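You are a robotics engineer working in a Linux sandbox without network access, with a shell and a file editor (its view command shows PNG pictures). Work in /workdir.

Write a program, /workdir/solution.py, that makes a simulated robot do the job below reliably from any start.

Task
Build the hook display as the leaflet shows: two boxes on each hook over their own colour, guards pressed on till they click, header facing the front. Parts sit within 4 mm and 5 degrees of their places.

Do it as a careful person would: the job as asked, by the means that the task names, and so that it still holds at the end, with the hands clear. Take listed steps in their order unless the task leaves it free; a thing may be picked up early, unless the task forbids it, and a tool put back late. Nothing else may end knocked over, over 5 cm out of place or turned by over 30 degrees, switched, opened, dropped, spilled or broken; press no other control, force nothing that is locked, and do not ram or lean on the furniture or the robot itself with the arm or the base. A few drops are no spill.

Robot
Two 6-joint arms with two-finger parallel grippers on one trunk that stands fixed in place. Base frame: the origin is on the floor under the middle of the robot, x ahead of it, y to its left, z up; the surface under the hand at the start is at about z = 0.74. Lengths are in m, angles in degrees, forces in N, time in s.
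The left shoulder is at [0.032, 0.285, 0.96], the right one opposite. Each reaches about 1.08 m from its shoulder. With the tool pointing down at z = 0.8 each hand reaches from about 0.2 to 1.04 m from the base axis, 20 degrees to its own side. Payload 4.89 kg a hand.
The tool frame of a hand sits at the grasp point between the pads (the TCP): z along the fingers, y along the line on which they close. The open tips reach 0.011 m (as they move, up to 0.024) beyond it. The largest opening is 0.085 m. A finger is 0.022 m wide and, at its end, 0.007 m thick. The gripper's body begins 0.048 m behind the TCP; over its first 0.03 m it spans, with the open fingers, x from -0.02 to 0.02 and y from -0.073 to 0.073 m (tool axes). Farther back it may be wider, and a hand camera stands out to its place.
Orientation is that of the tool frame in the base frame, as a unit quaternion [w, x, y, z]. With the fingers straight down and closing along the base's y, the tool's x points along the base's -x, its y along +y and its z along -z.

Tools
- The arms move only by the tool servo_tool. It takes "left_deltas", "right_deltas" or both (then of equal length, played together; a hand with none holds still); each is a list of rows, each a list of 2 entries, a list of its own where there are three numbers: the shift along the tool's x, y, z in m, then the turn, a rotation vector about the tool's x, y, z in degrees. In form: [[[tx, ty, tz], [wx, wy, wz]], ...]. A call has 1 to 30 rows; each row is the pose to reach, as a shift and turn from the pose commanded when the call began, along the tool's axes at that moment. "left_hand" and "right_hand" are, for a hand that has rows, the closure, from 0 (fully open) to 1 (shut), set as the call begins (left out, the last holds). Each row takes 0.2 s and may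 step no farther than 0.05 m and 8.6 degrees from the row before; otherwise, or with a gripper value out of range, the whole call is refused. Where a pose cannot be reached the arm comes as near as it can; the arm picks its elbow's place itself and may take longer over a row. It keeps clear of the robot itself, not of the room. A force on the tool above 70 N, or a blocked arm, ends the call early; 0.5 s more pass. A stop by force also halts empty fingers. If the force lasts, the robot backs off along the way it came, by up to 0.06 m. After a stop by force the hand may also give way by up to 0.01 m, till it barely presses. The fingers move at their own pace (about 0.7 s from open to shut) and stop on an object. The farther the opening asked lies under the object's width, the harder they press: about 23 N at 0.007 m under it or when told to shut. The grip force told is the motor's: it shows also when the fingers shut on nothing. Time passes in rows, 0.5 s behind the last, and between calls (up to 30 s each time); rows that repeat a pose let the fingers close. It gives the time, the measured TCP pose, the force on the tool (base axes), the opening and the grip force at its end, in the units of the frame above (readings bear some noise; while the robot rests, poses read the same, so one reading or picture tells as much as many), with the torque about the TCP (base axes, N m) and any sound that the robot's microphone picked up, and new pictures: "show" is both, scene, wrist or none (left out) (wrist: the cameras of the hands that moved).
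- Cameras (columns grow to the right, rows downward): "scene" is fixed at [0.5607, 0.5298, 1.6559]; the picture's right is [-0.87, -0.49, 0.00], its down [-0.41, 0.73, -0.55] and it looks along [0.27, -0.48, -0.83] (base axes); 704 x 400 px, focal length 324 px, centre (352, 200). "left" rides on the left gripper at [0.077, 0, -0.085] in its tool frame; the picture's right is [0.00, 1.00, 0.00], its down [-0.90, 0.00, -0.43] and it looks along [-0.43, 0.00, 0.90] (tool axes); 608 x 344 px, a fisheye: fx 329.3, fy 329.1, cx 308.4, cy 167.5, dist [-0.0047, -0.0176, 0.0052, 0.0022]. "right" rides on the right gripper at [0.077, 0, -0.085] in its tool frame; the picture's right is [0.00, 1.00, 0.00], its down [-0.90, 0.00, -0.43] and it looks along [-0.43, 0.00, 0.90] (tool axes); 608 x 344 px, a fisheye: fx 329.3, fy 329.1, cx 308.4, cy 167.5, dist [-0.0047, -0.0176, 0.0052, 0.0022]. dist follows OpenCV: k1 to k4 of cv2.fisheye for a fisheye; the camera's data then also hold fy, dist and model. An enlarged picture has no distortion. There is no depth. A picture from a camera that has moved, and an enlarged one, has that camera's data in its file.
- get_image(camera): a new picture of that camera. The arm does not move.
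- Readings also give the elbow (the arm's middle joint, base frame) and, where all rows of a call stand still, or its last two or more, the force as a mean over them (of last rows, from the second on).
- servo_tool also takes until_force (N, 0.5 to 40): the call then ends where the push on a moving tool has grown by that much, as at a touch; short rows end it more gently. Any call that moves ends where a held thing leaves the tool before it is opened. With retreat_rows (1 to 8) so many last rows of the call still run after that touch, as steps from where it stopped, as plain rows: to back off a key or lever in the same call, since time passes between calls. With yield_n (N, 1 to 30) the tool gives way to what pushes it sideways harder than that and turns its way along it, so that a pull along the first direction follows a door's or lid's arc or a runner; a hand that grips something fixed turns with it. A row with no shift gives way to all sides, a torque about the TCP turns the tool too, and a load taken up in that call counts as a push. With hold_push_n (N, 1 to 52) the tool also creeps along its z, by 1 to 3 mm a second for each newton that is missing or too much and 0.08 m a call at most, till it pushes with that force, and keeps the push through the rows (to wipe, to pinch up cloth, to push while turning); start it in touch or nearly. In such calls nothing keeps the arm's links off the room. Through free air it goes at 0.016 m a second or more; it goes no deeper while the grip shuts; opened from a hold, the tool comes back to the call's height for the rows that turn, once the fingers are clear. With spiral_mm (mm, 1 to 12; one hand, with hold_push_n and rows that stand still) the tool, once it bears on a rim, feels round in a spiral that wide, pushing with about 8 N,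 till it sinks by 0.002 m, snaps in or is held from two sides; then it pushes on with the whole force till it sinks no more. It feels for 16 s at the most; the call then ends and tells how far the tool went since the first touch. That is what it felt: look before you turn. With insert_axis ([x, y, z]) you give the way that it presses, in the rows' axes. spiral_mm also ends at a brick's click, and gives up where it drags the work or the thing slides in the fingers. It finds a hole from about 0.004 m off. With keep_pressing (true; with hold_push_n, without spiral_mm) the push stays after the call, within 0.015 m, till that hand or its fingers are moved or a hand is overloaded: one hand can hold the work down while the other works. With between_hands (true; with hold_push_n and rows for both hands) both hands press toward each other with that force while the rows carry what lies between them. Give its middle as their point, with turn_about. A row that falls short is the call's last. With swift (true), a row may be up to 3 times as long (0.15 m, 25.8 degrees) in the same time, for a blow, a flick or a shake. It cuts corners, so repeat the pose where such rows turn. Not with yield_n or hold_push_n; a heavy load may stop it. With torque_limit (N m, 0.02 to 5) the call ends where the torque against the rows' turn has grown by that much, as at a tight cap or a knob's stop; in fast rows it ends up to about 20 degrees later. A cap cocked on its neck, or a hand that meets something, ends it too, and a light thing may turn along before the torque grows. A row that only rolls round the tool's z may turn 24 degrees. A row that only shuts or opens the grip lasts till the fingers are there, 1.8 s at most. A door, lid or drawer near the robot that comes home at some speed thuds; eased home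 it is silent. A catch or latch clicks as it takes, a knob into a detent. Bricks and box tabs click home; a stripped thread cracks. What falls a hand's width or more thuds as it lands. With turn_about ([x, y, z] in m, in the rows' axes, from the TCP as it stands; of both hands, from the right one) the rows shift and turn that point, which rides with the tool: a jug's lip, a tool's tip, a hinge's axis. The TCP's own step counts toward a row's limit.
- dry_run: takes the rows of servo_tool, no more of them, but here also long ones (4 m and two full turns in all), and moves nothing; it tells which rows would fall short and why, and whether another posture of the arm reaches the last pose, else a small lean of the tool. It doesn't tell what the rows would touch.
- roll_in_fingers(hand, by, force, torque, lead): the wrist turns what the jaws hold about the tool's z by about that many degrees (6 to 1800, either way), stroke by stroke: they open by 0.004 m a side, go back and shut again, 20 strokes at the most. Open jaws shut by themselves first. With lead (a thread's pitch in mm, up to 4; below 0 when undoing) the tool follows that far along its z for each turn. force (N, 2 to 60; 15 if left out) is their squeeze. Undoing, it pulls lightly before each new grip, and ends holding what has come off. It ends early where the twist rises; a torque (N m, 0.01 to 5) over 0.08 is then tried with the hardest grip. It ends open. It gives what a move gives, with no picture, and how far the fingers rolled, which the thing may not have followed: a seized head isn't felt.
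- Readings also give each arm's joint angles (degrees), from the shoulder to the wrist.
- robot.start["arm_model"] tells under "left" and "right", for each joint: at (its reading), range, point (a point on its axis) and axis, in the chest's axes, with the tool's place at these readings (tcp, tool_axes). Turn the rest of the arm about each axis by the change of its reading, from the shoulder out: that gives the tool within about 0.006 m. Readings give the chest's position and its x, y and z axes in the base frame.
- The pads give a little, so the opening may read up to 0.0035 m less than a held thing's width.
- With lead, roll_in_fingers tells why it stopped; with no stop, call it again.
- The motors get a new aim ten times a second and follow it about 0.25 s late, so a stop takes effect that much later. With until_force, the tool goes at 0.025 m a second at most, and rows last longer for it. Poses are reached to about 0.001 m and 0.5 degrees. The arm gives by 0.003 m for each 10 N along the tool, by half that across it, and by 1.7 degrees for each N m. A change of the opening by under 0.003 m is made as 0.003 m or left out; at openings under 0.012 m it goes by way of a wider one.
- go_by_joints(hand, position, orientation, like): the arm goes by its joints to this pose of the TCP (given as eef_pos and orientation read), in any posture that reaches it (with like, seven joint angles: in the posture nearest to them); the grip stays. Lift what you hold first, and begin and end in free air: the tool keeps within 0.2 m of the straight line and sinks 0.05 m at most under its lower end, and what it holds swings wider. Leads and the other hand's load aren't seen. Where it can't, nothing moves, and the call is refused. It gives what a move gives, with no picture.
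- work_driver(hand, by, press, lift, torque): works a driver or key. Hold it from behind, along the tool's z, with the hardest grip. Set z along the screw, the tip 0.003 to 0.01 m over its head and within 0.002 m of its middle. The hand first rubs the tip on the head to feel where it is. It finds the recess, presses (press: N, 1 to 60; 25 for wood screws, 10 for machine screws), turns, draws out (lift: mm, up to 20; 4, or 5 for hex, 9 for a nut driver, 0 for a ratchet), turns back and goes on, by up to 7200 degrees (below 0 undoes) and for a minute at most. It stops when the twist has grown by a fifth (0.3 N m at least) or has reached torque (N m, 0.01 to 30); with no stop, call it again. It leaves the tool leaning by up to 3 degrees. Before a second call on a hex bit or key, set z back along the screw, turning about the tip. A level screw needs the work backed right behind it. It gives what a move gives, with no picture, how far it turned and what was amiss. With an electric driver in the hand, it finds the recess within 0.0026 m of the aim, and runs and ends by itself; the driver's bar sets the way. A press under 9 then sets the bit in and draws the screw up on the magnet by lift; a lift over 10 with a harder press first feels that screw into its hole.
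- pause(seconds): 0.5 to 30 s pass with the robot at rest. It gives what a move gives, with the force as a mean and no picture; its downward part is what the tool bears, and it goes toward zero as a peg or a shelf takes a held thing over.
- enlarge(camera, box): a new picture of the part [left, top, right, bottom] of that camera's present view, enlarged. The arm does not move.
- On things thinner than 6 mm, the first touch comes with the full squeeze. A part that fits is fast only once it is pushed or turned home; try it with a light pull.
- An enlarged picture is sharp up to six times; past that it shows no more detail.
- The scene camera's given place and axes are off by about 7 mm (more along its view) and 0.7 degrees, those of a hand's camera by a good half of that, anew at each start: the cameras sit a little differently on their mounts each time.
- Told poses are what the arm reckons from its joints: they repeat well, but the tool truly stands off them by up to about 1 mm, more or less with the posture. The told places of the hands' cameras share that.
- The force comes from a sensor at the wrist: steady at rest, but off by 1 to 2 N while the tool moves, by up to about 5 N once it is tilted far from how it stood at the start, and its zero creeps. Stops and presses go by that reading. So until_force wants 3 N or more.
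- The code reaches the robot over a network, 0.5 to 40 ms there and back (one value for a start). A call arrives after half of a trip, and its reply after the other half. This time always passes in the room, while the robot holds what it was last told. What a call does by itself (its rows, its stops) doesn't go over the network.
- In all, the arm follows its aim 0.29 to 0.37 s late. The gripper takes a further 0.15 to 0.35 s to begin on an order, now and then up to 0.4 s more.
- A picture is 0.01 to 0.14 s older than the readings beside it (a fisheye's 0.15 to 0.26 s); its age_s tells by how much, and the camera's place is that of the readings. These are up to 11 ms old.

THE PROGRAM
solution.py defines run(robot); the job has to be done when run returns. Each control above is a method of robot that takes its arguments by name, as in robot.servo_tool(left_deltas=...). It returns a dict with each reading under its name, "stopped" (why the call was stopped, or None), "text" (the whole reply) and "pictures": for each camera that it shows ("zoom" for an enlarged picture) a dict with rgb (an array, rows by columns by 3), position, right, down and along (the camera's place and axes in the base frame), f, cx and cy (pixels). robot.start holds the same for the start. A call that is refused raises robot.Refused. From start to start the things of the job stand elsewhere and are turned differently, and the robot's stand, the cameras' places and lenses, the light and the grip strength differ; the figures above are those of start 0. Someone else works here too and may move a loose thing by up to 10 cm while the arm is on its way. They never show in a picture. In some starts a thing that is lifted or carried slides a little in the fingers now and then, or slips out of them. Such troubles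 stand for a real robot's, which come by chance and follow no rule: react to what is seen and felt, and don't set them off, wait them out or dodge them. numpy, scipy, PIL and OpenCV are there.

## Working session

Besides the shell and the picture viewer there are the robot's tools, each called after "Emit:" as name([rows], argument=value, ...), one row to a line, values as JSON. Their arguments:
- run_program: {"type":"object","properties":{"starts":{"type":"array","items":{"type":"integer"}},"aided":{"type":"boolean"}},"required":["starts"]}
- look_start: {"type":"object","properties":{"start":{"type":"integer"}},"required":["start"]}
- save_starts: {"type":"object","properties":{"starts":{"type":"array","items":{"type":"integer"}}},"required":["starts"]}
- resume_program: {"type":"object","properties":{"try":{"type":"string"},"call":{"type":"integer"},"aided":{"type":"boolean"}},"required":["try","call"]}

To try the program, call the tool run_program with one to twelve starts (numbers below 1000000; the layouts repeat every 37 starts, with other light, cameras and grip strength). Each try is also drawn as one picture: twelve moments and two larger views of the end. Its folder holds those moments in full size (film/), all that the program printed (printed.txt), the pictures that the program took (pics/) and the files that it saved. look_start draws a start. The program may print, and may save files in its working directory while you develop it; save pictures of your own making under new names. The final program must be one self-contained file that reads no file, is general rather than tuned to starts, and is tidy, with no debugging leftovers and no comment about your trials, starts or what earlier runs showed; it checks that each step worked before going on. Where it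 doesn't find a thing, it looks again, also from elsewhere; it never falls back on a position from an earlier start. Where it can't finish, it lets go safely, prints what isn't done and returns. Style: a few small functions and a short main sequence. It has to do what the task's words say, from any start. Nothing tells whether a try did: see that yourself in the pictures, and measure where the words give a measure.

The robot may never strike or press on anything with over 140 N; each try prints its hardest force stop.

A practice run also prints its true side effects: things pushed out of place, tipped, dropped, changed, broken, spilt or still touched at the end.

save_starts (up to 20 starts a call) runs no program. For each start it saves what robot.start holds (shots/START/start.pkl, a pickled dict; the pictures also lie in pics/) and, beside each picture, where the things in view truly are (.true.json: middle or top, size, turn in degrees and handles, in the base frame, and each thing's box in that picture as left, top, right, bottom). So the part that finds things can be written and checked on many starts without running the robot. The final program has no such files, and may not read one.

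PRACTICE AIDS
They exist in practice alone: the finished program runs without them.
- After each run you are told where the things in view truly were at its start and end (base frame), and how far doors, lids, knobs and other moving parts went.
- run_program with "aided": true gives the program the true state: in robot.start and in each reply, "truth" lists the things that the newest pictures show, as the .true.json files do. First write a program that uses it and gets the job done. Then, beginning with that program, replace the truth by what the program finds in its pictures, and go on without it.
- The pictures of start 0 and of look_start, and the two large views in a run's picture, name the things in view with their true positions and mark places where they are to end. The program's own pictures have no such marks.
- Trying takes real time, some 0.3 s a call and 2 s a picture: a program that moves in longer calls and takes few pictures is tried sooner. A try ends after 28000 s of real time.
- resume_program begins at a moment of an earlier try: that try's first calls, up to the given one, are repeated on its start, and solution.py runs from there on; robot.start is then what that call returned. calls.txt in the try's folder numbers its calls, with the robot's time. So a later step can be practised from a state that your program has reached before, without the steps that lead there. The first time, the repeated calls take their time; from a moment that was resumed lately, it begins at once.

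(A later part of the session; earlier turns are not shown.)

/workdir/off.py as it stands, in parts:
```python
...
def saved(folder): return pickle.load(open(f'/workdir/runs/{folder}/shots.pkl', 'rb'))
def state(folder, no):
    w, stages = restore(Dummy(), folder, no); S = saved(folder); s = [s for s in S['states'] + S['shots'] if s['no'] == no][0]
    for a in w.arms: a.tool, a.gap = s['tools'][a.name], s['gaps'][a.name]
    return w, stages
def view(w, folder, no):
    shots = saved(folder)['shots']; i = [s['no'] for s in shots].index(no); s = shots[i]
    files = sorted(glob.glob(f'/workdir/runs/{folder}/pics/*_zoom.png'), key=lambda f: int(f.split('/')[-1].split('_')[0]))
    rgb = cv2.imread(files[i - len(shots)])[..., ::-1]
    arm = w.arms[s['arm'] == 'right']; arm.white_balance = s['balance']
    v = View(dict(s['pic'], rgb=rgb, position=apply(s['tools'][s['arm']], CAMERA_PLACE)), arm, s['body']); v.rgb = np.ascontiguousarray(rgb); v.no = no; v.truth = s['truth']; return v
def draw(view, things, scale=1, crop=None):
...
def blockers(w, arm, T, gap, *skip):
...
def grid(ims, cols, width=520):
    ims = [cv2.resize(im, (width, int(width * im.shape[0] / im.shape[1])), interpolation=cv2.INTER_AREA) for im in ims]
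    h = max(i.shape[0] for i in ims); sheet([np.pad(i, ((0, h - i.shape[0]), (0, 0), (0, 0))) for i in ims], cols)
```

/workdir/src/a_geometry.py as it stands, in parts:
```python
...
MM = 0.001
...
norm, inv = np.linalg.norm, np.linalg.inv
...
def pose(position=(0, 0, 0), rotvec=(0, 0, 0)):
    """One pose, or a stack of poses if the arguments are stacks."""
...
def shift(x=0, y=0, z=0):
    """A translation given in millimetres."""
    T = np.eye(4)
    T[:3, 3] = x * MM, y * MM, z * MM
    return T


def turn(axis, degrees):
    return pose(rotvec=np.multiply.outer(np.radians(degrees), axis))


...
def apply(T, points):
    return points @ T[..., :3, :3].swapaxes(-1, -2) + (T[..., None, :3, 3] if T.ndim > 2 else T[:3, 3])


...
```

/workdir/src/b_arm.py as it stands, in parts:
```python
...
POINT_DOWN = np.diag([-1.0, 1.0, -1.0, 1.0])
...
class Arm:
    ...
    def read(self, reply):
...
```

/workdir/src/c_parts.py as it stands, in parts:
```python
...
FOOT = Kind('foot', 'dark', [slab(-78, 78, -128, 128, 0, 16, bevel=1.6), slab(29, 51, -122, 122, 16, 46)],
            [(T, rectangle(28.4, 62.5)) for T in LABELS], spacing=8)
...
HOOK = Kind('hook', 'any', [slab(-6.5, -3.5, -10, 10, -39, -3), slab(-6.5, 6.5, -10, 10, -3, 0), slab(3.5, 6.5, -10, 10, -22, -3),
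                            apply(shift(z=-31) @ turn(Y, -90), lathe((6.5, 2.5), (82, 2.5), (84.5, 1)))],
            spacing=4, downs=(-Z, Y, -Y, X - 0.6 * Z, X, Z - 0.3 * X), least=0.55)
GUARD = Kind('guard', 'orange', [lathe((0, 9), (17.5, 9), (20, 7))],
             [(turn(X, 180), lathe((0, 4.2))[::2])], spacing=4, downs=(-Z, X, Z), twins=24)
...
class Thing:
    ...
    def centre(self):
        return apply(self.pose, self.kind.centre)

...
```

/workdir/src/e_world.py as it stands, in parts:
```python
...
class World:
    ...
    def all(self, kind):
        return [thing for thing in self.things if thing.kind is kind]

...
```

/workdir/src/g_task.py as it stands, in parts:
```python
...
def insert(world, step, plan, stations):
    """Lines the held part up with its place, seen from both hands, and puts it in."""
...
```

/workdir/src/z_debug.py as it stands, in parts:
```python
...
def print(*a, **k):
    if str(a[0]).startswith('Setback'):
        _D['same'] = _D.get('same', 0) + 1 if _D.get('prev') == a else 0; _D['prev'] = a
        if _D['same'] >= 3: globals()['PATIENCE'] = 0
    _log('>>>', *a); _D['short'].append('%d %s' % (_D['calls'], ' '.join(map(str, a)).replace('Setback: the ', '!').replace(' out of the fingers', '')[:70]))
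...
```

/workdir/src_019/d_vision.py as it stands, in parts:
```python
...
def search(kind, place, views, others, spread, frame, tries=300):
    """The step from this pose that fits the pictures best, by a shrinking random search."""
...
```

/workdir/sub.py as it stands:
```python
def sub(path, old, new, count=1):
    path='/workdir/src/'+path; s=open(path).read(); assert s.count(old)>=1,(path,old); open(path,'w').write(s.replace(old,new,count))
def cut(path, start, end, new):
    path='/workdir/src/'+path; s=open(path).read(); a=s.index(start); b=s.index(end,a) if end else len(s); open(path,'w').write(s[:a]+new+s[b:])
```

```bash
cd /workdir; for k in 49 55; do echo == $k; grep -v refit runs/024_start$k/log.txt | cut -c1-170 | sed -n '9,200p' | grep -v "gap\|open \|RECOVER\|INSPECT\|lacking \[\]" | head -48; done
```

```text
== 49
 19  40s    find red box [([823, 292, 786], 'E [ 0.9  0.4 -0. ] tilt 0', [0.0, 0.0, 1.0]), ([675, 60, 786], 'E [ 0.7  0.1 -0. ] tilt 0', [0.0, -0.0, 1.0])]
 19  40s    find guard [([703, -319, 749], 'E [ 0.9  0.4 -0. ] tilt 0', [0.0, -0.0, 1.0]), ([723, -207, 749], 'E [ 1.2  0.6 -0. ] tilt 0', [0.0, -0.0, 1.0]), ([696, -419,
 35  98s SURVEY ('teal', 'yellow', 'red') ['foo', 'pan', 'hoo', 'pan', 'hea', 'tea', 'tea', 'yel', 'yel', 'red', 'red', 'gua', 'gua', 'gua', 'hoo', 'hoo', 'hoo'] [array([
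 35  98s PICK panel right grip 0 cost 0.7 [1001.6 -330.1  836.7]
 55 141s CHECK panel [ 0.2 -0.   0.7] 0.2 deg done
 55 141s PICK hook right grip 80 cost 1.7 [ 802.  -303.8  779.7]
 66 164s >>> DROP hook [758 -12 921]
 67 166s    heard:  thud
 67 166s >>> Setback: the hook was dropped.
 96 238s CHECK panel [0.2 0.1 0.9] 0.2 deg done
 96 238s    find hook []
106 293s    find hook [([741, -10, 772], 'E [0.2 0.4 0.1] tilt 96', [0.1, 0.0, 1.0])]
106 293s PICK hook right grip 80 cost 3.4 [ 804.1 -353.6  779.9]
117 327s >>> DROP hook [755  15 930]
118 328s    heard:  thud
118 328s >>> Setback: the hook was dropped.
145 394s CHECK panel [0.2 0.1 0.9] 0.2 deg done
145 394s    find hook [([739, -11, 775], 'E [-1.2 -0.2  3.5] tilt 96', [0.0, 0.0, 1.0])]
145 394s PICK hook right grip 8 cost 3.5 [ 806.8 -403.8  779.8]
165 460s CHECK hook over teal [ 0.6  0.2 -1.2] 0.8 deg done
165 460s >>> Setback: there is no grip on the hook.
192 536s CHECK hook over teal [ 0.7  0.3 -0.7] 0.9 deg done
192 536s    find hook []
202 596s    find hook [([740, -10, 771], 'E [-0.1  0.1 -0.3] tilt 96', [0.1, -0.0, 1.0])]
202 596s >>> Setback: there is no grip on the hook.
226 664s CHECK hook over teal [ 0.5  0.2 -0.7] 0.9 deg done
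226 664s >>> Setback: there is no grip on the hook.
252 732s CHECK hook over teal [ 0.5  0.2 -0.9] 0.8 deg done
252 732s >>> Setback: there is no grip on the hook.
256 745s >>> Not done: hook over yellow, hook over red, rear teal box, rear yellow box, rear red box, front teal box, front yellow box, front red box, guard over teal, gu
== 55
 19  40s    find red box [([741, 86, 787], 'E [-0.5 -0.   0. ] tilt 0', [-0.0, 0.0, 1.0]), ([845, 231, 787], 'E [-1.3 -1.   0. ] tilt 0', [-0.0, -0.0, 1.0])]
 19  40s    find guard [([729, -277, 750], 'E [0.6 0.8 0. ] tilt 0', [-0.0, -0.0, 1.0]), ([648, -395, 750], 'E [0.4 0.2 0. ] tilt 0', [-0.0, -0.0, 1.0]), ([704, -316, 750
 35  98s SURVEY ('teal', 'yellow', 'red') ['foo', 'pan', 'hoo', 'pan', 'hea', 'tea', 'tea', 'yel', 'yel', 'red', 'red', 'gua', 'gua', 'gua', 'hoo', 'hoo', 'hoo'] [array([
 35  98s PICK panel right grip 0 cost 0.4 [ 958.8 -367.8  836.4]
 55 140s CHECK panel [0.3 0.2 0.3] 0.1 deg done
 55 140s PICK hook right grip 8 cost 1.3 [ 820.2 -340.7  779.4]
 66 163s >>> DROP hook [757 -34 958]
 67 164s    heard:  thud
 67 164s >>> Setback: the hook was dropped.
 96 235s CHECK panel [0.2 0.2 0.5] 0.2 deg done
 96 235s    find hook []
106 290s    find hook [([741, -33, 771], 'E [ 0.2  0.5 -0.2] tilt 96', [0.1, 0.0, 1.0])]
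106 290s PICK hook right grip 80 cost 3.1 [ 808.3 -389.1  779.3]
126 336s CHECK hook over teal [ 0.7  0.4 -0.8] 0.6 deg done
126 336s PICK hook right grip 8 cost 2.6 [ 796.7 -437.8  779.8]
145 366s CHECK hook over yellow [ 0.2  0.1 -0.4] 0.7 deg done
145 366s >>> Setback: there is no grip on the hook.
170 429s CHECK hook over yellow [ 0.6  0.7 -0.9] 0.7 deg done
170 429s CHECK hook over teal [ 0.6  0.8 -0.7] 1.0 deg done
170 429s >>> Setback: there is no grip on the hook.
196 496s CHECK hook over yellow [ 0.6  0.8 -0.9] 0.8 deg done
196 496s CHECK hook over teal [ 0.8  0.9 -0.6] 0.9 deg done
196 496s >>> Setback: there is no grip on the hook.
220 556s CHECK hook over yellow [ 0.7  0.8 -1. ] 0.7 deg done
220 556s CHECK hook over teal [ 0.8  0.9 -0.6] 0.8 deg done
220 556s >>> Setback: there is no grip on the hook.
224 567s >>> Not done: hook over red, rear teal box, rear yellow box, rear red box, front teal box, front yellow box, front red box, guard over teal, guard over yellow, g
```

```bash
cd /workdir; for k in 50 51 54; do echo == $k; grep -v refit runs/024_start$k/log.txt | sed -n '12,400p' | grep -v "gap\|open \|RECOVER\|INSPECT\|lacking \[\]\|done$\|  at \|heard\|was dropped\|backstop\|stopped:\|evidence" | cut -c1-150 | awk '!/PICK/ || /grip [0-9]+ cost ([4-9]|[1-9][0-9])/' | head -40; done
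```

```text
== 50
104 230s >>> DROP hook [ 827 -404  825]
134 304s    find hook [([800, -357, 749], 'E [0.1 1.2 3. ] tilt 96', [0.0, -1.0, 0.0])]
134 304s PICK hook right grip 293 cost 5.2 [ 800.1 -357.8  750. ]
142 348s >>> Setback: the fingers shut at 0.0 mm instead of 5 mm.
169 413s PICK hook right grip 293 cost 5.2 [ 800.7 -358.4  750. ]
177 429s >>> Setback: the fingers shut at 0.0 mm instead of 5 mm.
206 500s PICK hook right grip 229 cost 5.4 [ 800.9 -357.6  750.2]
216 521s >>> DROP hook [ 736 -204  829]
244 585s    find hook []
254 640s    find hook []
254 640s    lacking ['hook']
254 640s >>> Setback: no hook has been found.
280 711s    find hook []
290 772s    find hook [([724, -177, 758], 'E [ 1.1  0.7 -0.6] tilt 102', [0.2, -1.0, 0.0])]
290 772s PICK hook right grip 323 cost 8.1 [ 724.1 -177.3  758.4]
377 952s >>> DROP box [718   1 843]
406 1018s    find teal box []
417 1059s    find teal box [([662, 3, 751], 'E [1.8 0.8 0. ] tilt 90', [-1.0, -0.0, 0.0])]
510 1240s >>> DROP guard [725 -99 882]
541 1309s    find guard [([760, -99, 765], 'E [-0.7  0.5 -0. ] tilt 0', [0.0, 0.0, 1.0])]
570 1373s >>> Setback: the guard is not where it was.
597 1438s PICK guard left grip 0 cost 4.2 [760.6 -99.7 766. ]
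600 1451s >>> Setback: the guard is not where it was.
628 1518s PICK guard left grip 0 cost 4.2 [760.9 -99.4 766. ]
631 1530s >>> Setback: the guard is not where it was.
656 1588s PICK guard right grip 2 cost 5.6 [760.5 -99.7 766. ]
692 1663s >>> DROP header [880 -65 939]
723 1730s CHECK front red box [-5.   0.1  0.8] 0.4 deg NOT DONE
723 1730s >>> amiss front red box [-5.   0.1  0.8] 0.4
723 1730s CHECK rear red box [-3.5  0.3  0.5] 0.7 deg NOT DONE
723 1730s >>> amiss rear red box [-3.5  0.3  0.5] 0.7
723 1730s    find header [([959, -63, 747], 'E [0.3 1.  0. ] tilt 100', [-1.0, 0.0, -0.2])]
761 1796s >>> Setback: there is no grip on the header.
786 1859s CHECK front teal box [-5.4 -0.   0.1] 0.2 deg NOT DONE
786 1859s >>> amiss front teal box [-5.4 -0.   0.1] 0.2
805 1894s >>> Setback: there is no grip on the header.
833 1967s >>> Setback: there is no grip on the header.
857 2027s >>> Setback: there is no grip on the header.
861 2044s >>> Not done: header
== 51
104 227s >>> DROP hook [ 803 -182  928]
133 298s    find hook []
143 352s    find hook [([790, -182, 771], 'E [ 0.4  0.  -0.8] tilt 96', [0.1, 0.0, 1.0])]
143 352s PICK hook right grip 185 cost 6.7 [ 790.4 -183.   771.2]
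153 380s >>> DROP hook [ 803 -182  958]
181 447s    find hook [([709, -244, 750], 'E [-0.6 -0.2  3. ] tilt 96', [0.0, 1.0, -0.0])]
190 492s >>> set down hook
264 631s >>> DROP box [780   5 897]
293 697s    find red box [([691, 8, 751], 'E [ 0.6 -0.6  0. ] tilt 90', [-1.0, -0.0, 0.0])]
304 730s >>> DROP box [721 -54 796]
332 798s    find red box [([724, -32, 751], 'E [ 1. -1.  0.] tilt 90', [-1.0, 0.0, 0.0])]
332 798s PICK red box right grip 30 cost 4.8 [720.3 113.3 787. ]
390 917s PICK red box left grip 36 cost 5.6 [725. -32. 751.]
420 984s >>> DROP guard [773 -26 897]
450 1053s    find guard [([842, -28, 764], 'E [-1.4 -0.8  0.9] tilt 90', [-1.0, 0.0, 0.0])]
460 1076s >>> DROP guard [ 657 -243  865]
488 1137s    find guard [([679, -372, 750], 'E [ 0.5 -0.9  0. ] tilt 180', [0.0, -0.0, -1.0])]
514 1190s PICK guard right grip 14 cost 4.7 [ 679.5 -372.9  750. ]
540 1235s >>> Setback: there is no grip on the guard.
567 1298s CHECK front teal box [-4.5 -0.1  0.5] 0.3 deg NOT DONE
567 1298s >>> amiss front teal box [-4.5 -0.1  0.5] 0.3
567 1298s CHECK rear yellow box [-3.7  0.2 -0.1] 2.3 deg NOT DONE
567 1298s >>> amiss rear yellow box [-3.7  0.2 -0.1] 2.3
567 1298s CHECK rear teal box [-3.6  0.1  0.4] 0.3 deg NOT DONE
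567 1298s >>> amiss rear teal box [-3.6  0.1  0.4] 0.3
567 1298s    find guard [([842, -29, 764], 'E [-1.5 -1.4  0.9] tilt 90', [-1.0, -0.0, -0.0])]
599 1353s >>> The rear yellow box met resistance; lining it up again.
603 1358s >>> Setback: the panel is not where it was.
603 1358s >>> set down yellow box
631 1422s CHECK rear yellow box [-22.8  -0.2  -0.1] 0.2 deg NOT DONE
631 1422s >>> amiss rear yellow box [-22.8  -0.2  -0.1] 0.2
631 1422s >>> Setback: there is no grip on the rear yellow box.
656 1482s CHECK rear yellow box [-23.1  -0.2   0.5] 0.1 deg NOT DONE
656 1482s >>> amiss rear yellow box [-23.1  -0.2   0.5] 0.1
656 1482s >>> Setback: there is no grip on the rear yellow box.
680 1539s CHECK rear yellow box [-23.2  -0.1   0.6] 0.1 deg NOT DONE
680 1539s >>> amiss rear yellow box [-23.2  -0.1   0.6] 0.1
680 1539s >>> Setback: there is no grip on the rear yellow box.
705 1600s CHECK rear yellow box [-23.2  -0.2   0.6] 0.2 deg NOT DONE
705 1600s >>> amiss rear yellow box [-23.2  -0.2   0.6] 0.2
== 54
 66 162s >>> DROP hook [ 882 -223  848]
183 391s >>> DROP box [773  23 846]
211 454s    find yellow box [([709, 26, 751], 'E [ 1.  -0.7  0. ] tilt 90', [-1.0, -0.0, 0.0])]
220 482s >>> DROP box [756   9 830]
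250 549s    find yellow box [([698, 54, 751], 'E [ 0.  -1.1  0. ] tilt 90', [-1.0, -0.0, 0.0])]
328 705s PICK yellow box left grip 30 cost 4.1 [975.1 160.5 787. ]
354 759s >>> Setback: the fingers shut at 0.0 mm instead of 18 mm.
382 822s    find guard [([821, -215, 750], 'E [-0.8 -1.5  0. ] tilt 0', [0.0, 0.0, 1.0])]
417 896s >>> DROP guard [770 -96 841]
448 964s    find guard [([814, -85, 764], 'E [-0.1 -0.8  0.9] tilt 90', [-1.0, 0.0, 0.0])]
458 988s >>> DROP guard [ 714 -280  789]
486 1050s    find guard [([676, -340, 748], 'E [-0.5 -1.   0.9] tilt 90', [-1.0, 0.0, 0.0])]
512 1101s >>> Setback: there is no grip on the guard.
540 1166s >>> Setback: there is no grip on the guard.
564 1223s >>> Setback: there is no grip on the guard.
590 1284s >>> Setback: there is no grip on the guard.
594 1297s >>> Not done: guard over red, header
```

```bash
cd /workdir; grep -E "CHECK (rear|front)|PICK (guard|header)|  at |heard|backstop" runs/024_start50/log.txt | cut -c1-130 | head -70; echo; awk '$1>=540 && $1<=632' runs/024_start51/log.txt | grep -v "refit.*\[5[45]" | cut -c1-170
```

```text
329 856s CHECK rear teal box [ 2.3 -0.  -0.5] 1.1 deg done
348 894s CHECK rear yellow box [ 1.9 -0.1 -0.6] 0.5 deg done
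368 936s CHECK rear red box [ 1.1  0.  -0.1] 0.1 deg done
406 1018s CHECK rear red box [ 0.8 -0.1  0.6] 0.3 deg done
406 1018s CHECK rear yellow box [ 1.6 -0.2  0.3] 0.5 deg done
406 1018s CHECK rear teal box [ 2.  -0.4  0.5] 0.4 deg done
436 1095s CHECK front teal box [ 1.3 -0.2  0.4] 0.3 deg done
454 1126s CHECK front red box [ 0.9  0.4 -0.3] 0.6 deg done
473 1162s CHECK front yellow box [ 2.2  0.3 -0.8] 0.6 deg done
473 1162s PICK guard right grip 0 cost 1.7 [ 699.9 -259.5  750. ]
489 1200s      at [-0.3  0.1  0.2] [ 1.1 -0.8  0.6] [737.5 -23.4 883.3]
493 1209s    backstop left 0 [1.  0.  1.2]
494 1211s    heard:  snap
494 1211s      at [-5.1  0.   0.8] [-14.5  -2.1   3.6] [765.8 -23.5 884.7]
500 1218s PICK guard right grip 0 cost 1.6 [ 682.5 -318.6  750. ]
511 1241s    heard:  thud
541 1309s CHECK front red box [-1.3  0.1  0.4] 0.3 deg done
541 1309s CHECK front yellow box [1.4 0.  0.1] 0.3 deg done
541 1309s CHECK front teal box [0.3 0.1 0.3] 0.3 deg done
541 1309s CHECK rear red box [-0.1  0.2  0.5] 0.6 deg done
541 1309s CHECK rear yellow box [-0.4  0.   0. ] 1.7 deg done
541 1309s CHECK rear teal box [0.9 0.1 0.4] 0.3 deg done
541 1309s PICK guard right grip 0 cost 3.5 [ 633.2 -422.7  750. ]
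555 1340s      at [-1.   0.4  0.4] [ 0.6 -0.3  0.1] [736.9 -99.1 883.5]
559 1350s    backstop left 10 [1.2 0.3 1.3]
560 1351s    heard:  snap
560 1351s      at [-4.9 -0.2  0.7] [-14.   -1.1   1.8] [765.9 -99.7 884.6]
566 1358s PICK guard right grip 0 cost 3.7 [760.3 -99.5 766. ]
597 1438s CHECK front red box [-2.4  0.2  0.6] 0.5 deg done
597 1438s CHECK front yellow box [0.2 0.1 0.2] 0.3 deg done
597 1438s CHECK front teal box [-0.6  0.   0.4] 0.4 deg done
597 1438s CHECK rear red box [-0.9  0.3  0.5] 0.7 deg done
597 1438s CHECK rear yellow box [-1.7  0.1 -0.1] 1.9 deg done
597 1438s CHECK rear teal box [-0.   0.1  0.3] 0.2 deg done
597 1438s PICK guard left grip 0 cost 4.2 [760.6 -99.7 766. ]
628 1518s CHECK front red box [-2.3  0.1  0.7] 0.4 deg done
628 1518s CHECK front yellow box [ 0.2 -0.1  0.2] 0.3 deg done
628 1518s CHECK front teal box [-0.7 -0.   0.4] 0.4 deg done
628 1518s CHECK rear red box [-0.9  0.3  0.7] 0.7 deg done
628 1518s CHECK rear yellow box [-1.7  0.  -0.1] 2.0 deg done
628 1518s CHECK rear teal box [-0.1 -0.   0.5] 0.3 deg done
628 1518s PICK guard left grip 0 cost 4.2 [760.9 -99.4 766. ]
656 1588s CHECK front red box [-2.3  0.1  0.6] 0.4 deg done
656 1588s CHECK front yellow box [ 0.3 -0.   0.2] 0.3 deg done
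656 1588s CHECK front teal box [-0.7  0.   0.2] 0.4 deg done
656 1588s CHECK rear red box [-0.9  0.3  0.7] 0.7 deg done
656 1588s CHECK rear yellow box [-1.6  0.1  0.1] 1.8 deg done
656 1588s CHECK rear teal box [-0.   0.   0.4] 0.2 deg done
656 1588s PICK guard right grip 2 cost 5.6 [760.5 -99.7 766. ]
671 1625s      at [ 0.3 -0.3 -0.4] [ 0.5  0.1 -0.4] [ 738.3 -175.   882. ]
675 1634s    backstop left 82 [0.4 0.5 2. ]
676 1636s    heard:  snap
676 1636s      at [-5.4 -0.2  1.1] [-18.8  -3.4   2.6] [ 765.5 -174.9  884.5]
682 1643s PICK header left grip 114 cost 3.0 [991.4  15.6 768. ]
693 1664s    heard:  thud
723 1730s CHECK front red box [-5.   0.1  0.8] 0.4 deg NOT DONE
723 1730s CHECK front yellow box [-1.1 -0.1  0.1] 0.3 deg done
723 1730s CHECK front teal box [-3.3 -0.   0.3] 0.3 deg done
723 1730s CHECK rear red box [-3.5  0.3  0.5] 0.7 deg NOT DONE
723 1730s CHECK rear yellow box [-2.9  0.  -0.1] 1.9 deg done
723 1730s CHECK rear teal box [-3.   0.   0.4] 0.2 deg done
742 1768s CHECK rear red box [2.5 0.3 1.2] 0.5 deg done
761 1796s CHECK front red box [0.8 0.5 0.9] 0.8 deg done
786 1859s CHECK front red box [0.5 0.3 0.8] 0.6 deg done
786 1859s CHECK front yellow box [-1.1 -0.1  0.2] 0.2 deg done
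786 1859s CHECK front teal box [-5.4 -0.   0.1] 0.2 deg NOT DONE
786 1859s CHECK rear red box [0.  0.4 0.5] 0.7 deg done
786 1859s CHECK rear yellow box [-2.8 -0.  -0.2] 1.9 deg done
786 1859s CHECK rear teal box [-3.1  0.   0.4] 0.4 deg done
805 1894s CHECK front teal box [ 1.7 -0.   0.2] 0.7 deg done

540 1235s    refit panel [539, 540] q 0.78 ok [-0.4 -0.2 -0. ] [-0.  -0.1  0. ] E [-0.8  0.1  1.1] tilt 1
540 1235s    refit guard [539, 540] q 0.91 ok [ 0.2  0.3 -0. ] [ 0.  -0.3 -0. ] E [-0.1  0.1 -0.1] tilt 92
540 1235s CHECK guard over red [-0.   0.3 -0.2] 0.3 deg done
540 1235s >>> Setback: there is no grip on the guard.
540 1235s RECOVER
557 1276s INSPECT
567 1298s    refit panel [560, 562, 565, 567] q 0.85 ok [ 1.7 -0.4  0. ] [ 0.  0. -0.] E [ 0.5 -0.6  1.1] tilt 1
567 1298s    refit guard [560, 562, 565, 567] q 0.93 ok [-0.4  0.   0.4] [-0.2  0.4  0.3] E [ 0.7 -0.5  0.4] tilt 92
567 1298s CHECK guard over red [0.4 0.3 0.2] 0.3 deg done
567 1298s    refit guard [560, 562, 565, 567] q 0.97 ok [-0.5  0.3  0.3] [-0.3  0.7 -0.4] E [ 0.5 -0.5  0.3] tilt 92
567 1298s CHECK guard over teal [0.4 0.2 0.1] 0.3 deg done
567 1298s    refit red box [560, 562, 565, 567] q 0.84 ok [-3.9 -0.  -0.3] [-0.1 -0.2  0. ] E [ 0.  -0.5 -0.2] tilt 2
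567 1298s CHECK front red box [-2.7  0.5  0.2] 0.3 deg done
567 1298s    refit yellow box [560, 562, 565, 567] q 0.82 ok [-3.7  0.  -0.1] [-0.  -0.2  0.1] E [-0.2 -0.5 -0.2] tilt 2
567 1298s CHECK front yellow box [-2.7  0.1  0.4] 0.1 deg done
567 1298s    refit teal box [560, 562, 565, 567] q 0.84 ok [-4.2  0.3 -0.2] [ 0.  -0.1  0.1] E [-0.1 -0.6 -0.2] tilt 2
567 1298s CHECK front teal box [-4.5 -0.1  0.5] 0.3 deg NOT DONE
567 1298s >>> amiss front teal box [-4.5 -0.1  0.5] 0.3
567 1298s    refit red box [560, 562, 565, 567] q 0.82 ok [-0.3  0.   0.4] [ 0.2  0.1 -0.3] E [ 0.5 -0.6  0.8] tilt 1
567 1298s CHECK rear red box [-0.5  0.3  0.4] 0.8 deg done
567 1298s    refit yellow box [560, 562, 565, 567] q 0.77 ok [-3.2  0.  -0.5] [ 0.  -0.2  0.2] E [-0.9 -0.3 -0. ] tilt 2
567 1298s CHECK rear yellow box [-3.7  0.2 -0.1] 2.3 deg NOT DONE
567 1298s >>> amiss rear yellow box [-3.7  0.2 -0.1] 2.3
567 1298s    refit teal box [560, 562, 565, 567] q 0.81 ok [-4.5  0.3 -0.1] [ 0.  -0.1 -0.1] E [ 0.  -0.5  0.4] tilt 2
567 1298s CHECK rear teal box [-3.6  0.1  0.4] 0.3 deg NOT DONE
567 1298s >>> amiss rear teal box [-3.6  0.1  0.4] 0.3
567 1298s    find guard [([842, -29, 764], 'E [-1.5 -1.4  0.9] tilt 90', [-1.0, -0.0, -0.0])]
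567 1298s    lacking []
567 1298s PICK teal box right grip 30 cost 3.8 [854.  -24.5 847.4]
577 1323s    gap 43.2 force [-1.4  1.7  0.1]
580 1327s    refit panel [579, 580] q 0.94 ok [-0.7 -0.1 -0. ] [ 0.   0.  -0.2] E [-0.1 -0.7  1.1] tilt 1
580 1327s    refit teal box [579, 580] q 0.79 ok [ 0.7 -0.6 -0.6] [-0.2 -0.3  0.9] E [ 0.3 -0.1 -0.4] tilt 2
582 1330s    open right [859.7 -23.9 801.8] [-1.2  1.3  0.5]
586 1334s    refit panel [585, 586] q 0.92 ok [-0.2  0.  -0. ] [-0.   0.1  0. ] E [-0.3 -0.7  1.1] tilt 1
586 1334s    refit teal box [585, 586] q 0.91 ok [-1.1 -0.7 -1.3] [-0.3 -0.4  0.1] E [-0.6 -0.9  0.5] tilt 2
586 1334s CHECK rear teal box [ 0.4 -0.3  0.4] 0.3 deg done
586 1334s PICK yellow box right grip 30 cost 3.7 [ 853.2 -100.3  847. ]
595 1346s    gap 43.2 force [-0.8  1.1  0.5]
598 1350s    refit panel [597, 598] q 0.81 ok [0.5 0.1 0. ] [-0.  0.  0.] E [ 0.2 -0.6  1.1] tilt 1
598 1350s    refit yellow box [597, 598] q 0.44 FAILED [0. 0. 0.] [0. 0. 0.] E [-0.1  0.9  0.4] tilt 2
598 1350s    refit yellow box [597, 598] q 0.84 ok [-23.8  -0.9  -6.1] [-0.2 -3.7 -0.6] E [ 1.1 -1.  -1.6] tilt 2
599 1353s    stopped: row 7 (right hand): the force on the tool changed by as much as was asked; the comma
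599 1353s      at [-12.5  -0.5  -2.8] [-5.2  1.2  0.4] [ 848.2 -100.9  801.5]
599 1353s >>> The rear yellow box met resistance; lining it up again.
603 1358s    refit panel [602, 603] q 0.24 FAILED [0. 0. 0.] [-0.  0. -0.] E [-8.8 -0.6 -0.9] tilt 4
603 1358s    refit panel [602, 603] q 0.29 FAILED [0. 0. 0.] [-0.  0. -0.] E [-8.8 -0.6 -0.9] tilt 4
603 1358s    refit panel [602, 603] q 0.51 FAILED [0. 0. 0.] [-0.  0. -0.] E [-8.8 -0.6 -0.9] tilt 4
603 1358s    refit panel [602, 603] q 0.24 FAILED [0. 0. 0.] [-0.  0. -0.] E [-8.8 -0.6 -0.9] tilt 4
603 1358s >>> Setback: the panel is not where it was.
603 1358s RECOVER
603 1358s >>> set down yellow box
604 1360s    open right [ 849.7 -101.1  804. ] [-13.7  -1.3   6.2]
621 1397s INSPECT
631 1422s    refit panel [624, 626, 629, 631] q 0.80 ok [-0.1 -0.2 -0. ] [ 0.  -0.2 -0. ] E [-0.4 -0.4  1.1] tilt 1
631 1422s    refit guard [624, 626, 629, 631] q 0.94 ok [ 0.  -0.1  0.2] [-0.2  0.1  0.3] E [-0.4 -1.3  0.5] tilt 92
631 1422s CHECK guard over red [0.6 0.2 0.2] 0.6 deg done
631 1422s    refit guard [624, 626, 629, 631] q 0.97 ok [-0.1 -0.3  0.1] [-0.3  0.3 -0.6] E [-0.5 -0.6  0.2] tilt 92
631 1422s CHECK guard over teal [ 0.5 -0.2  0.2] 1.0 deg done
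631 1422s    refit red box [624, 626, 629, 631] q 0.82 ok [3.5 0.  0.4] [ 0.2  0.1 -0. ] E [ 0.5 -1.2  0.1] tilt 2
631 1422s CHECK front red box [0.8 0.5 0.5] 0.5 deg done
631 1422s    refit yellow box [624, 626, 629, 631] q 0.82 ok [ 4.  -0.3  0.2] [0.  0.1 0.2] E [-0.2 -0.5 -0. ] tilt 2
631 1422s CHECK front yellow box [ 1.2 -0.2  0.5] 0.2 deg done
631 1422s    refit teal box [624, 626, 629, 631] q 0.83 ok [ 1.7 -0.4  0.1] [ 0.   0.  -0.1] E [-0.3 -0.7 -0.2] tilt 2
631 1422s CHECK front teal box [-2.7 -0.4  0.6] 0.2 deg done
631 1422s    refit red box [624, 626, 629, 631] q 0.84 ok [ 0.3  0.  -0.2] [-0.  -0.1  0.3] E [-0.2 -1.3  0.6] tilt 1
631 1422s CHECK rear red box [-0.2  0.3  0.2] 0.7 deg done
631 1422s    refit yellow box [624, 626, 629, 631] q 0.85 ok [-15.8   0.2  -4.5] [ 0.3 -2.5  0.4] E [ 0.  -0.5 -0.7] tilt 2
631 1422s CHECK rear yellow box [-22.8  -0.2  -0.1] 0.2 deg NOT DONE
631 1422s >>> amiss rear yellow box [-22.8  -0.2  -0.1] 0.2
631 1422s    refit teal box [624, 626, 629, 631] q 0.80 ok [2.9 0.1 0.3] [ 0.4  0.5 -0.2] E [ 0.1 -0.5 -0.2] tilt 2
631 1422s CHECK rear teal box [ 3.3 -0.2  0.6] 0.4 deg done
631 1422s    lacking []
631 1422s >>> Setback: there is no grip on the rear yellow box.
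631 1422s RECOVER
```

```bash
cd /workdir; cat > slides.py <<'E'
import glob,re,collections,numpy as np
D=collections.defaultdict(list)
for f in sorted(glob.glob('runs/0[12]*/log.txt')):
    if f[5:8]<'015': continue
    cur=None
    for l in open(f):
        m=re.search(r'PICK (.*?) (left|right) grip (\d+)',l)
        if m: cur=[m.group(1),m.group(3),False]; continue
        if cur and '   gap' in l: cur[2]=True; continue
        if 'DROP' in l or 'Setback' in l: cur=None
        if cur and cur[2]:
            m=re.search(r'refit %s \[\d+, \d+\] q (\S+) ok \[(.*?)\] \[(.*?)\]'%cur[0],l)
            if m:
                D[cur[0].split()[-1]].append((np.array(m.group(2).split(),float),np.array(m.group(3).split(),float),f[5:16],cur[1],l.split()[0])); cur=None
for k,v in D.items():
    d=np.array([np.linalg.norm(x[0]) for x in v]); a=np.array([np.linalg.norm(x[1]) for x in v])
    print(k,len(v),'median %.1f mm %.1f deg'%(np.median(d),np.median(a)))
    for i in np.argsort(-(d+a/2))[:7]: print('    ',*v[i])
E
python3 slides.py
```

```text
panel 24 median 1.2 mm 0.3 deg
     [-2.1 -4.8 -7.6] [-2.3 -0.3  0.6] 019_start38 0 49
     [-2.8 -1.5 -7.3] [-2.1  0.2  0.6] 017_start2/ 0 49
     [-3.3  0.6  0.4] [ 0.1  0.  -0.1] 019_start45 10 50
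     [-2.7  1.1 -0.3] [ 0.   0.2 -0.1] 017_start40 0 49
     [ 1.   1.8 -0.2] [ 0.2 -0.3 -0.5] 019_start41 0 49
     [-1.9 -0.9  0.2] [-0.2  0.4 -0. ] 019_start42 0 49
     [-1.3  1.   0.6] [ 0.1 -0.2  0.2] 019_start10 0 49
hook 68 median 1.1 mm 0.7 deg
     [0.5 3.1 0.4] [ 0.4 -0.3 -5.6] 024_start52 323 167
     [ 1.7 -0.3 -2.5] [ 0.1 -4.2  0.5] 024_start51 8 210
     [ 0.5 -1.  -3.3] [-0.1 -2.1 -0.5] 022_start38 8 69
     [-0.1 -0.9 -3. ] [-0.4 -2.2 -0.5] 024_start55 8 139
     [ 0.8 -0.4 -3.7] [-0.1 -0.7 -0.3] 022_start46 8 88
     [-0.4 -0.  -3. ] [ 0.5 -1.2  0.2] 019_start42 8 81
     [-1.2 -0.5 -2.3] [ 0.  -1.1 -0.4] 019_start10 8 69
box 236 median 1.4 mm 0.8 deg
     [-23.8  -0.9  -6.1] [-0.2 -3.7 -0.6] 024_start51 30 598
     [-1.4  0.4 -8.6] [ 0.2 -1.9 -0.1] 022_start44 6 219
     [-3.2 -0.3 -1.1] [-0.6  6.7 -0.3] 019_start45 30 1000
     [ 1.  -0.4 -6.3] [-0.2 -0.7  0. ] 019_start38 0 157
     [-0.1 -0.3 -6. ] [-0.1 -0.9  0.1] 019_start38 8 230
     [-3.1 -1.1  0.2] [ 0.1  5.7 -0. ] 019_start42 30 511
     [-3.5 -1.5  0.5] [-0.8  4.4  0.1] 022_start38 30 431
guard 57 median 1.0 mm 0.6 deg
     [-0.3 -0.   1.1] [ 0.1 -2.9 -3.9] 019_start38 0 279
     [ 1.1  2.8 -0.3] [ 0.1 -0.7 -0.6] 019_start41 2 455
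     [-0.8 -2.2 -0. ] [-0.   0.3  1.3] 017_start10 0 297
     [ 0.  -1.6  1.8] [0.2 0.6 0.9] 019_start45 6 525
     [-0.7 -1.8  1.4] [0.2 0.3 1. ] 019_start45 6 552
     [-0.2 -2.6  0.6] [-0.1 -0.1  0. ] 019_start45 0 851
     [ 0.5 -1.8 -0.9] [-0.   0.2 -1.1] 019_start43 0 318
header 15 median 1.5 mm 0.3 deg
     [ 0.   1.2 -4.4] [3.7 0.  0.1] 019_start38 350 334
     [ 1.1 -0.1 -5. ] [ 0.1 -0.  -0.1] 022_start48 418 339
     [ 0.2 -4.1  1.9] [ 1.3 -0.   0.2] 017_start40 0 349
     [-0.3 -1.4  1.5] [ 0.2 -0.7 -0.1] 017_start2/ 14 345
     [-0.  -1.5  1. ] [ 0.5  0.1 -0.7] 019_start45 56 1057
     [ 0.6 -1.3  1.1] [ 0.  -0.3 -0.3] 019_start42 14 336
     [-0.4 -1.4  0.9] [ 0.2 -0.2  0.1] 022_start46 56 341
```

```bash
cd /workdir; cat > t51.py <<'E'
exec(open('/workdir/off.py').read())
for F,lo in (('024_start51',567),('024_start54',540)):
    no=[s['no'] for s in saved(F)['states'] if s['tag']=='work' and s['no']>=lo][0]
    w,st=state(F,no); foot=w.all(FOOT)[0]
    g=[t for t in w.all(GUARD) if not t.on_display][0]
    print(F,no,'foot',foot.pose[:3,3]*1e3,'guard rel',apply(inv(foot.pose),g.centre())*1e3,'axis',np.round(g.pose[:3,2],2))
    for arm in w.arms:
      for yaw in range(-90,91,15):
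        out=[]
        for lean in (60,70,76):
          for roll in (0,180):
            T=pose(g.centre())@turn(Z,yaw)@turn(Y,-lean)@POINT_DOWN@shift(z=-14)@turn(Z,roll); T=shift(z=4)@T
            b=blockers(w,arm,T,0.03,g); 
            if b!='unreachable': out.append((lean,roll,[(n[:6],d,i) for n,d,i in b]))
        if out and abs(yaw)%30==0: print(arm.name,yaw,out)
print([ (np.round(e[:3],2).tolist()) for e in np.unique(np.round(HOOK.hull.equations,3),axis=0)])
E
python3 t51.py | sed 's/np.float64//g' | cut -c1-420
```

```text
024_start51 567 foot [ 844.8 -100.6  740. ] guard rel [-2.2 71.2 24.9] axis [-0.9  0.3 -0. ]
left -90 [(60, 0, [('foot', (-16.1), 5), ('panel', (-10.5), 5), ('teal b', (-8.3), 10), ('teal b', (-7.6), 4)]), (60, 180, [('foot', (-16.1), 11), ('panel', (-10.5), 11), ('teal b', (-8.3), 4), ('teal b', (-7.6), 10)]), (70, 0, [('foot', (-17.9), 5), ('panel', (-10.6), 5), ('teal b', (-1.4), 10), ('teal b', (-0.5), 4), ('furnit', (-22.8), 16)]), (70, 180, [('foot', (-17.9), 11), ('panel', (-10.6), 11), ('teal b', (-1
left -60 [(60, 0, [('foot', (-0.3), 0), ('teal b', (0.2), 10), ('teal b', (-5.4), 4)]), (60, 180, [('foot', (-0.3), 6), ('teal b', (0.2), 4), ('teal b', (-5.4), 10)]), (70, 0, [('foot', (0.0), 0), ('teal b', (0.9), 4), ('furnit', (-30.6), 20)]), (70, 180, [('foot', (0.0), 6), ('teal b', (0.9), 10), ('furnit', (-30.6), 20)]), (76, 0, [('foot', (0.4), 0), ('furnit', (-62.4), 20)]), (76, 180, [('foot', (0.4), 6), ('furn
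left -30 [(60, 0, [('foot', (-0.3), 6), ('teal b', (-6.2), 4)]), (70, 0, [('foot', (0.0), 6), ('teal b', (-2.1), 4), ('furnit', (-31.8), 20)]), (76, 0, [('foot', (0.4), 6), ('teal b', (1.5), 4), ('furnit', (-56.8), 20)])]
left 0 [(60, 0, [('foot', (-0.3), 6), ('teal b', (-4.1), 4), ('yellow', (-1.1), 11)]), (60, 180, [('foot', (-0.3), 0), ('teal b', (-4.1), 10), ('yellow', (-1.1), 5), ('guard', (-7.6), 16)]), (70, 0, [('foot', (0.0), 6), ('teal b', (1.6), 4), ('furnit', (-34.0), 20)]), (70, 180, [('foot', (0.0), 0), ('teal b', (1.6), 10), ('furnit', (-34.0), 20)]), (76, 0, [('foot', (0.4), 6), ('furnit', (-57.6), 20)]), (76, 180, [('f
left 30 [(60, 0, [('foot', (-0.3), 6), ('teal b', (1.4), 4), ('yellow', (-19.5), 11), ('yellow', (-5.2), 11)]), (60, 180, [('foot', (-0.3), 0), ('teal b', (1.4), 10), ('yellow', (-19.5), 5), ('yellow', (-5.2), 5), ('guard', (-2.2), 16)]), (70, 0, [('foot', (0.0), 6), ('yellow', (-8.6), 11), ('yellow', (1.8), 11), ('furnit', (-22.8), 16)]), (70, 180, [('foot', (0.0), 0), ('yellow', (-8.6), 5), ('yellow', (1.8), 5), ('
right -60 [(60, 0, [('foot', (-0.3), 0), ('teal b', (0.2), 10), ('teal b', (-5.4), 4), ('guard', (-0.4), 20)]), (60, 180, [('foot', (-0.3), 6), ('teal b', (0.2), 4), ('teal b', (-5.4), 10), ('guard', (-0.4), 20)]), (70, 0, [('foot', (0.0), 0), ('teal b', (0.9), 4), ('furnit', (-22.8), 16)]), (70, 180, [('foot', (0.0), 6), ('teal b', (0.9), 10)])]
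right -30 [(60, 0, [('foot', (-0.3), 6), ('teal b', (-6.2), 4)]), (60, 180, [('foot', (-0.3), 0), ('teal b', (-6.2), 10), ('guard', (-7.7), 16)]), (70, 0, [('foot', (0.0), 6), ('teal b', (-2.1), 4), ('furnit', (-24.3), 20)]), (70, 180, [('foot', (0.0), 0), ('teal b', (-2.1), 10), ('furnit', (-24.3), 20)]), (76, 0, [('foot', (0.4), 6), ('teal b', (1.5), 4), ('furnit', (-58.7), 20)]), (76, 180, [('foot', (0.4), 0), ('t
right 0 [(60, 0, [('foot', (-0.3), 6), ('teal b', (-4.1), 4), ('yellow', (-1.1), 11)]), (60, 180, [('foot', (-0.3), 0), ('teal b', (-4.1), 10), ('yellow', (-1.1), 5), ('guard', (-7.6), 16)]), (70, 0, [('foot', (0.0), 6), ('teal b', (1.6), 4), ('furnit', (-23.6), 20)]), (70, 180, [('foot', (0.0), 0), ('teal b', (1.6), 10), ('furnit', (-23.6), 20)]), (76, 0, [('foot', (0.4), 6), ('furnit', (-48.9), 20)]), (76, 180, [('
right 30 [(60, 0, [('foot', (-0.3), 6), ('teal b', (1.4), 4), ('yellow', (-19.5), 11), ('yellow', (-5.2), 11)]), (60, 180, [('foot', (-0.3), 0), ('teal b', (1.4), 10), ('yellow', (-19.5), 5), ('yellow', (-5.2), 5), ('guard', (-2.2), 16)]), (70, 0, [('foot', (0.0), 6), ('yellow', (-8.6), 11), ('yellow', (1.8), 11), ('furnit', (-22.8), 21)]), (76, 0, [('foot', (0.4), 6), ('yellow', (-1.8), 11), ('furnit', (-47.0), 20)]
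right 60 [(60, 0, [('foot', (-21.8), 16), ('teal b', (0.2), 4), ('yellow', (-28.7), 13), ('yellow', (-17.6), 11), ('hook', (-5.8), 15), ('hook', (-9.6), 18), ('guard', (-21.4), 18)]), (60, 180, [('foot', (-0.3), 0), ('teal b', (0.2), 10), ('yellow', (-28.7), 13), ('yellow', (-17.6), 5), ('hook', (-9.8), 17), ('hook', (-9.6), 18), ('guard', (-21.4), 18)]), (70, 0, [('foot', (-15.0), 17), ('yellow', (-20.9), 13), ('yel
right 90 [(60, 0, [('foot', (-21.8), 16), ('panel', (-12.9), 22), ('teal b', (-1.0), 4), ('teal b', (-0.6), 10), ('yellow', (-32.6), 13), ('yellow', (-32.5), 13), ('red bo', (-35.4), 14), ('hook', (0.4), 15), ('hook', (-11.0), 18), ('red bo', (-40.0), 14), ('guard', (-15.5), 18)]), (60, 180, [('foot', (-16.1), 5), ('panel', (-12.9), 22), ('teal b', (-1.0), 10), ('teal b', (-0.6), 4), ('yellow', (-32.6), 13), ('yellow
024_start54 540 foot [844.5  -0.8 740. ] guard rel [-29.9 -85.   24.9] axis [-0.8 -0.5 -0. ]
left -90 [(60, 0, [('foot', (-21.8), 16), ('panel', (-4.0), 5), ('teal b', (-17.3), 18), ('teal b', (-35.0), 14), ('yellow', (-37.5), 13), ('red bo', (-10.0), 4), ('red bo', (-6.1), 5), ('hook', (-6.6), 15), ('hook', (-21.8), 18), ('yellow', (-15.0), 13), ('guard', (-30.8), 18), ('guard', (-15.8), 15)]), (60, 180, [('foot', (-1.7), 11), ('panel', (-4.0), 11), ('teal b', (-17.3), 18), ('teal b', (-35.0), 14), ('yellow
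left -60 [(60, 0, [('foot', (-3.4), 16), ('yellow', (-23.5), 5), ('red bo', (-4.4), 4), ('yellow', (-2.0), 5), ('guard', (-1.0), 15)]), (60, 180, [('foot', (-0.3), 6), ('yellow', (-23.5), 11), ('red bo', (-4.4), 10), ('yellow', (-2.0), 11), ('guard', (-0.2), 16)]), (70, 0, [('foot', (-5.2), 16), ('yellow', (-18.2), 5), ('red bo', (1.4), 4), ('yellow', (0.1), 5), ('furnit', (-32.6), 20)]), (70, 180, [('foot', (-8.9), 
left -30 [(60, 0, [('foot', (-0.3), 6)]), (70, 0, [('foot', (0.0), 6), ('furnit', (-28.0), 20)]), (76, 0, [('foot', (0.4), 6), ('furnit', (-52.5), 20)])]
left 0 [(60, 0, [('foot', (-0.3), 6)]), (60, 180, [('foot', (-0.3), 0)]), (70, 0, [('foot', (0.0), 6), ('furnit', (-26.2), 20)]), (70, 180, [('foot', (0.0), 0), ('furnit', (-26.2), 20)]), (76, 0, [('foot', (0.4), 6), ('furnit', (-48.7), 20)]), (76, 180, [('foot', (0.4), 0), ('furnit', (-48.7), 20)])]
left 30 [(60, 0, [('foot', (-0.3), 6)]), (60, 180, [('foot', (-0.3), 0)]), (70, 0, [('foot', (0.0), 6), ('furnit', (-22.8), 16)]), (70, 180, [('foot', (0.0), 0), ('furnit', (-13.0), 20)]), (76, 0, [('foot', (0.4), 6), ('furnit', (-49.5), 20)]), (76, 180, [('foot', (0.4), 0), ('furnit', (-49.5), 20)])]
right -60 [(60, 0, [('foot', (-3.4), 16), ('yellow', (-23.5), 5), ('red bo', (-4.4), 4), ('yellow', (-2.0), 5), ('guard', (-1.0), 15)]), (60, 180, [('foot', (-0.3), 6), ('yellow', (-23.5), 11), ('red bo', (-4.4), 10), ('yellow', (-2.0), 11), ('guard', (-0.2), 16)]), (70, 0, [('foot', (-5.2), 16), ('yellow', (-18.2), 5), ('red bo', (1.4), 4), ('yellow', (0.1), 5), ('furnit', (-22.8), 16)]), (70, 180, [('foot', (-8.9),
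right -30 [(60, 0, [('foot', (-0.3), 6)]), (60, 180, [('foot', (-0.3), 0)]), (70, 0, [('foot', (0.0), 6), ('furnit', (-22.8), 16)]), (70, 180, [('foot', (0.0), 0), ('furnit', (-18.1), 20)]), (76, 0, [('foot', (0.4), 6), ('furnit', (-48.2), 20)]), (76, 180, [('foot', (0.4), 0), ('furnit', (-48.2), 20)])]
right 0 [(60, 0, [('foot', (-0.3), 6)]), (60, 180, [('foot', (-0.3), 0)]), (70, 0, [('foot', (0.0), 6), ('furnit', (-22.8), 16)]), (70, 180, [('foot', (0.0), 0), ('furnit', (-4.0), 20)]), (76, 0, [('foot', (0.4), 6), ('furnit', (-38.7), 16)])]
right 30 [(60, 0, [('foot', (-0.3), 6)]), (60, 180, [('foot', (-0.3), 0)]), (70, 0, [('foot', (0.0), 6), ('furnit', (-22.8), 16)]), (70, 180, [('foot', (0.0), 0), ('furnit', (-2.2), 20)]), (76, 0, [('foot', (0.4), 6), ('furnit', (-38.7), 16)])]
right 60 [(60, 0, [('foot', (-0.3), 6)]), (60, 180, [('foot', (-0.3), 0)]), (70, 0, [('foot', (0.0), 6), ('furnit', (-22.8), 16)]), (70, 180, [('foot', (0.0), 0), ('furnit', (-15.4), 22)]), (76, 0, [('foot', (0.4), 6), ('furnit', (-45.6), 22)]), (76, 180, [('foot', (0.4), 0), ('furnit', (-45.6), 22)])]
right 90 [(60, 0, [('foot', (-0.3), 6)]), (60, 180, [('foot', (-0.3), 0)]), (70, 0, [('foot', (0.0), 6), ('furnit', (-22.8), 16)]), (70, 180, [('foot', (0.0), 0)]), (76, 0, [('foot', (0.4), 6), ('furnit', (-38.7), 16)]), (76, 180, [('foot', (0.4), 0)])]
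[[-1.0, -0.0, -0.0], [-0.51, -0.85, -0.15], [-0.51, -0.85, 0.15], [-0.51, -0.75, -0.43], [-0.51, -0.75, 0.43], [-0.51, -0.55, -0.66], [-0.51, -0.55, 0.66], [-0.51, -0.29, -0.81], [-0.51, -0.29, 0.81], [-0.51, -0.0, -0.86], [-0.51, -0.0, 0.86], [-0.51, 0.29, -0.81], [-0.51, 0.29, 0.81], [-0.51, 0.55, -0.66], [-0.51, 0.55, 0.66], [-0.51, 0.75, -0.43], [-0.51, 0.75, 0.43], [-0.51, 0.85, -0.15], [-0.51, 0.85, 0.15], [-0.
```

```bash
cd /workdir; cp -r src src_024; awk '$1>=566 && $1<=570 || $1==600 || $1==659' runs/024_start50/log.txt | cut -c1-150; cat > e1.py <<'E'
import sys; sys.path.insert(0,'/workdir')
from sub import *
sub('c_parts.py', "spacing=4, downs=(-Z, Y, -Y, X - 0.6 * Z, X, Z - 0.3 * X), least=0.55)",
    "spacing=4, downs=(-Z - 0.1 * X, Y - 0.1 * X, -Y - 0.1 * X, X - 0.6 * Z, X, Z - 0.3 * X), least=0.55)")
E
python3 e1.py; cat > t.py <<'E'
exec(open('/workdir/off.py').read())
for P in HOOK.postures: print(np.round(-P[2,:3],2), np.round(apply(P,HOOK.centre)*1e3,1), 'rod', np.round(apply(P,np.array([[-34,0,-31],[-65,0,-31],[-84,0,-31]])*MM)[:,2]*1e3,1))
F='024_start50'; w,st=state(F,570); v=view(w,F,570); a=draw(v,w.things)
F='024_start53'; nos=[s['no'] for s in saved(F)['shots']]; print(nos)
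w,st=state(F,nos[-1]); b=[draw(view(w,F,n),w.things) for n in nos if n>44][3:6]
grid([a]+b,2,640)
E
python3 t.py
```

```text
566 1358s    refit panel [565, 566] q 0.93 ok [-0.8 -0.3 -0. ] [ 0.  -0.3 -0.1] E [-0.2  0.5  1.2] tilt 1
566 1358s    refit guard [565, 566] q 0.92 ok [ 0.1  0.1 -0. ] [ 0.  -0.5  0.1] E [-0.1  0.4 -0. ] tilt 92
566 1358s CHECK guard over yellow [-0.   0.1 -0.1] 0.5 deg done
566 1358s PICK guard right grip 0 cost 3.7 [760.3 -99.5 766. ]
570 1373s    refit guard [570] q 0.00 FAILED [0. 0. 0.] [ 0.  0. -0.] E [-0.7  0.5 -0. ] tilt 0
570 1373s >>> Setback: the guard is not where it was.
570 1373s RECOVER
600 1451s    refit guard [600] q 0.00 FAILED [0. 0. 0.] [-0. -0. -0.] E [-0.4  0.3 -0. ] tilt 0
600 1451s >>> Setback: the guard is not where it was.
600 1451s RECOVER
[-0.1  0.  -1. ] [ 0.   0.  17.1] rod [6.  3.7 2.3]
[-0.1  1.  -0. ] [0.  0.  6.7] rod [7.2 4.2 2.3]
[-0.1 -1.  -0. ] [0.  0.  6.7] rod [7.2 4.2 2.3]
[ 0.9 -0.  -0.5] [ 0.   0.  40.5] rod [30.3 57.1 73.4]
[ 1. -0. -0.] [ 0.   0.  45.5] rod [40.5 71.5 90.5]
[-0.3 -0.   0.9] [0.  0.  6.7] rod [19.3  8.3  1.6]
[4, 8, 10, 12, 15, 17, 19, 22, 24, 27, 30, 32, 35, 38, 49, 51, 53, 57, 60, 62, 65, 67, 70, 72, 75, 77, 81, 83, 85, 88, 90, 92, 95, 97, 100, 102, 105, 107, 111, 113, 115, 118, 121, 123, 126, 128, 131, 133, 136, 138, 142, 144, 146, 149, 151, 153, 156, 158, 161, 163, 166, 168]
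```

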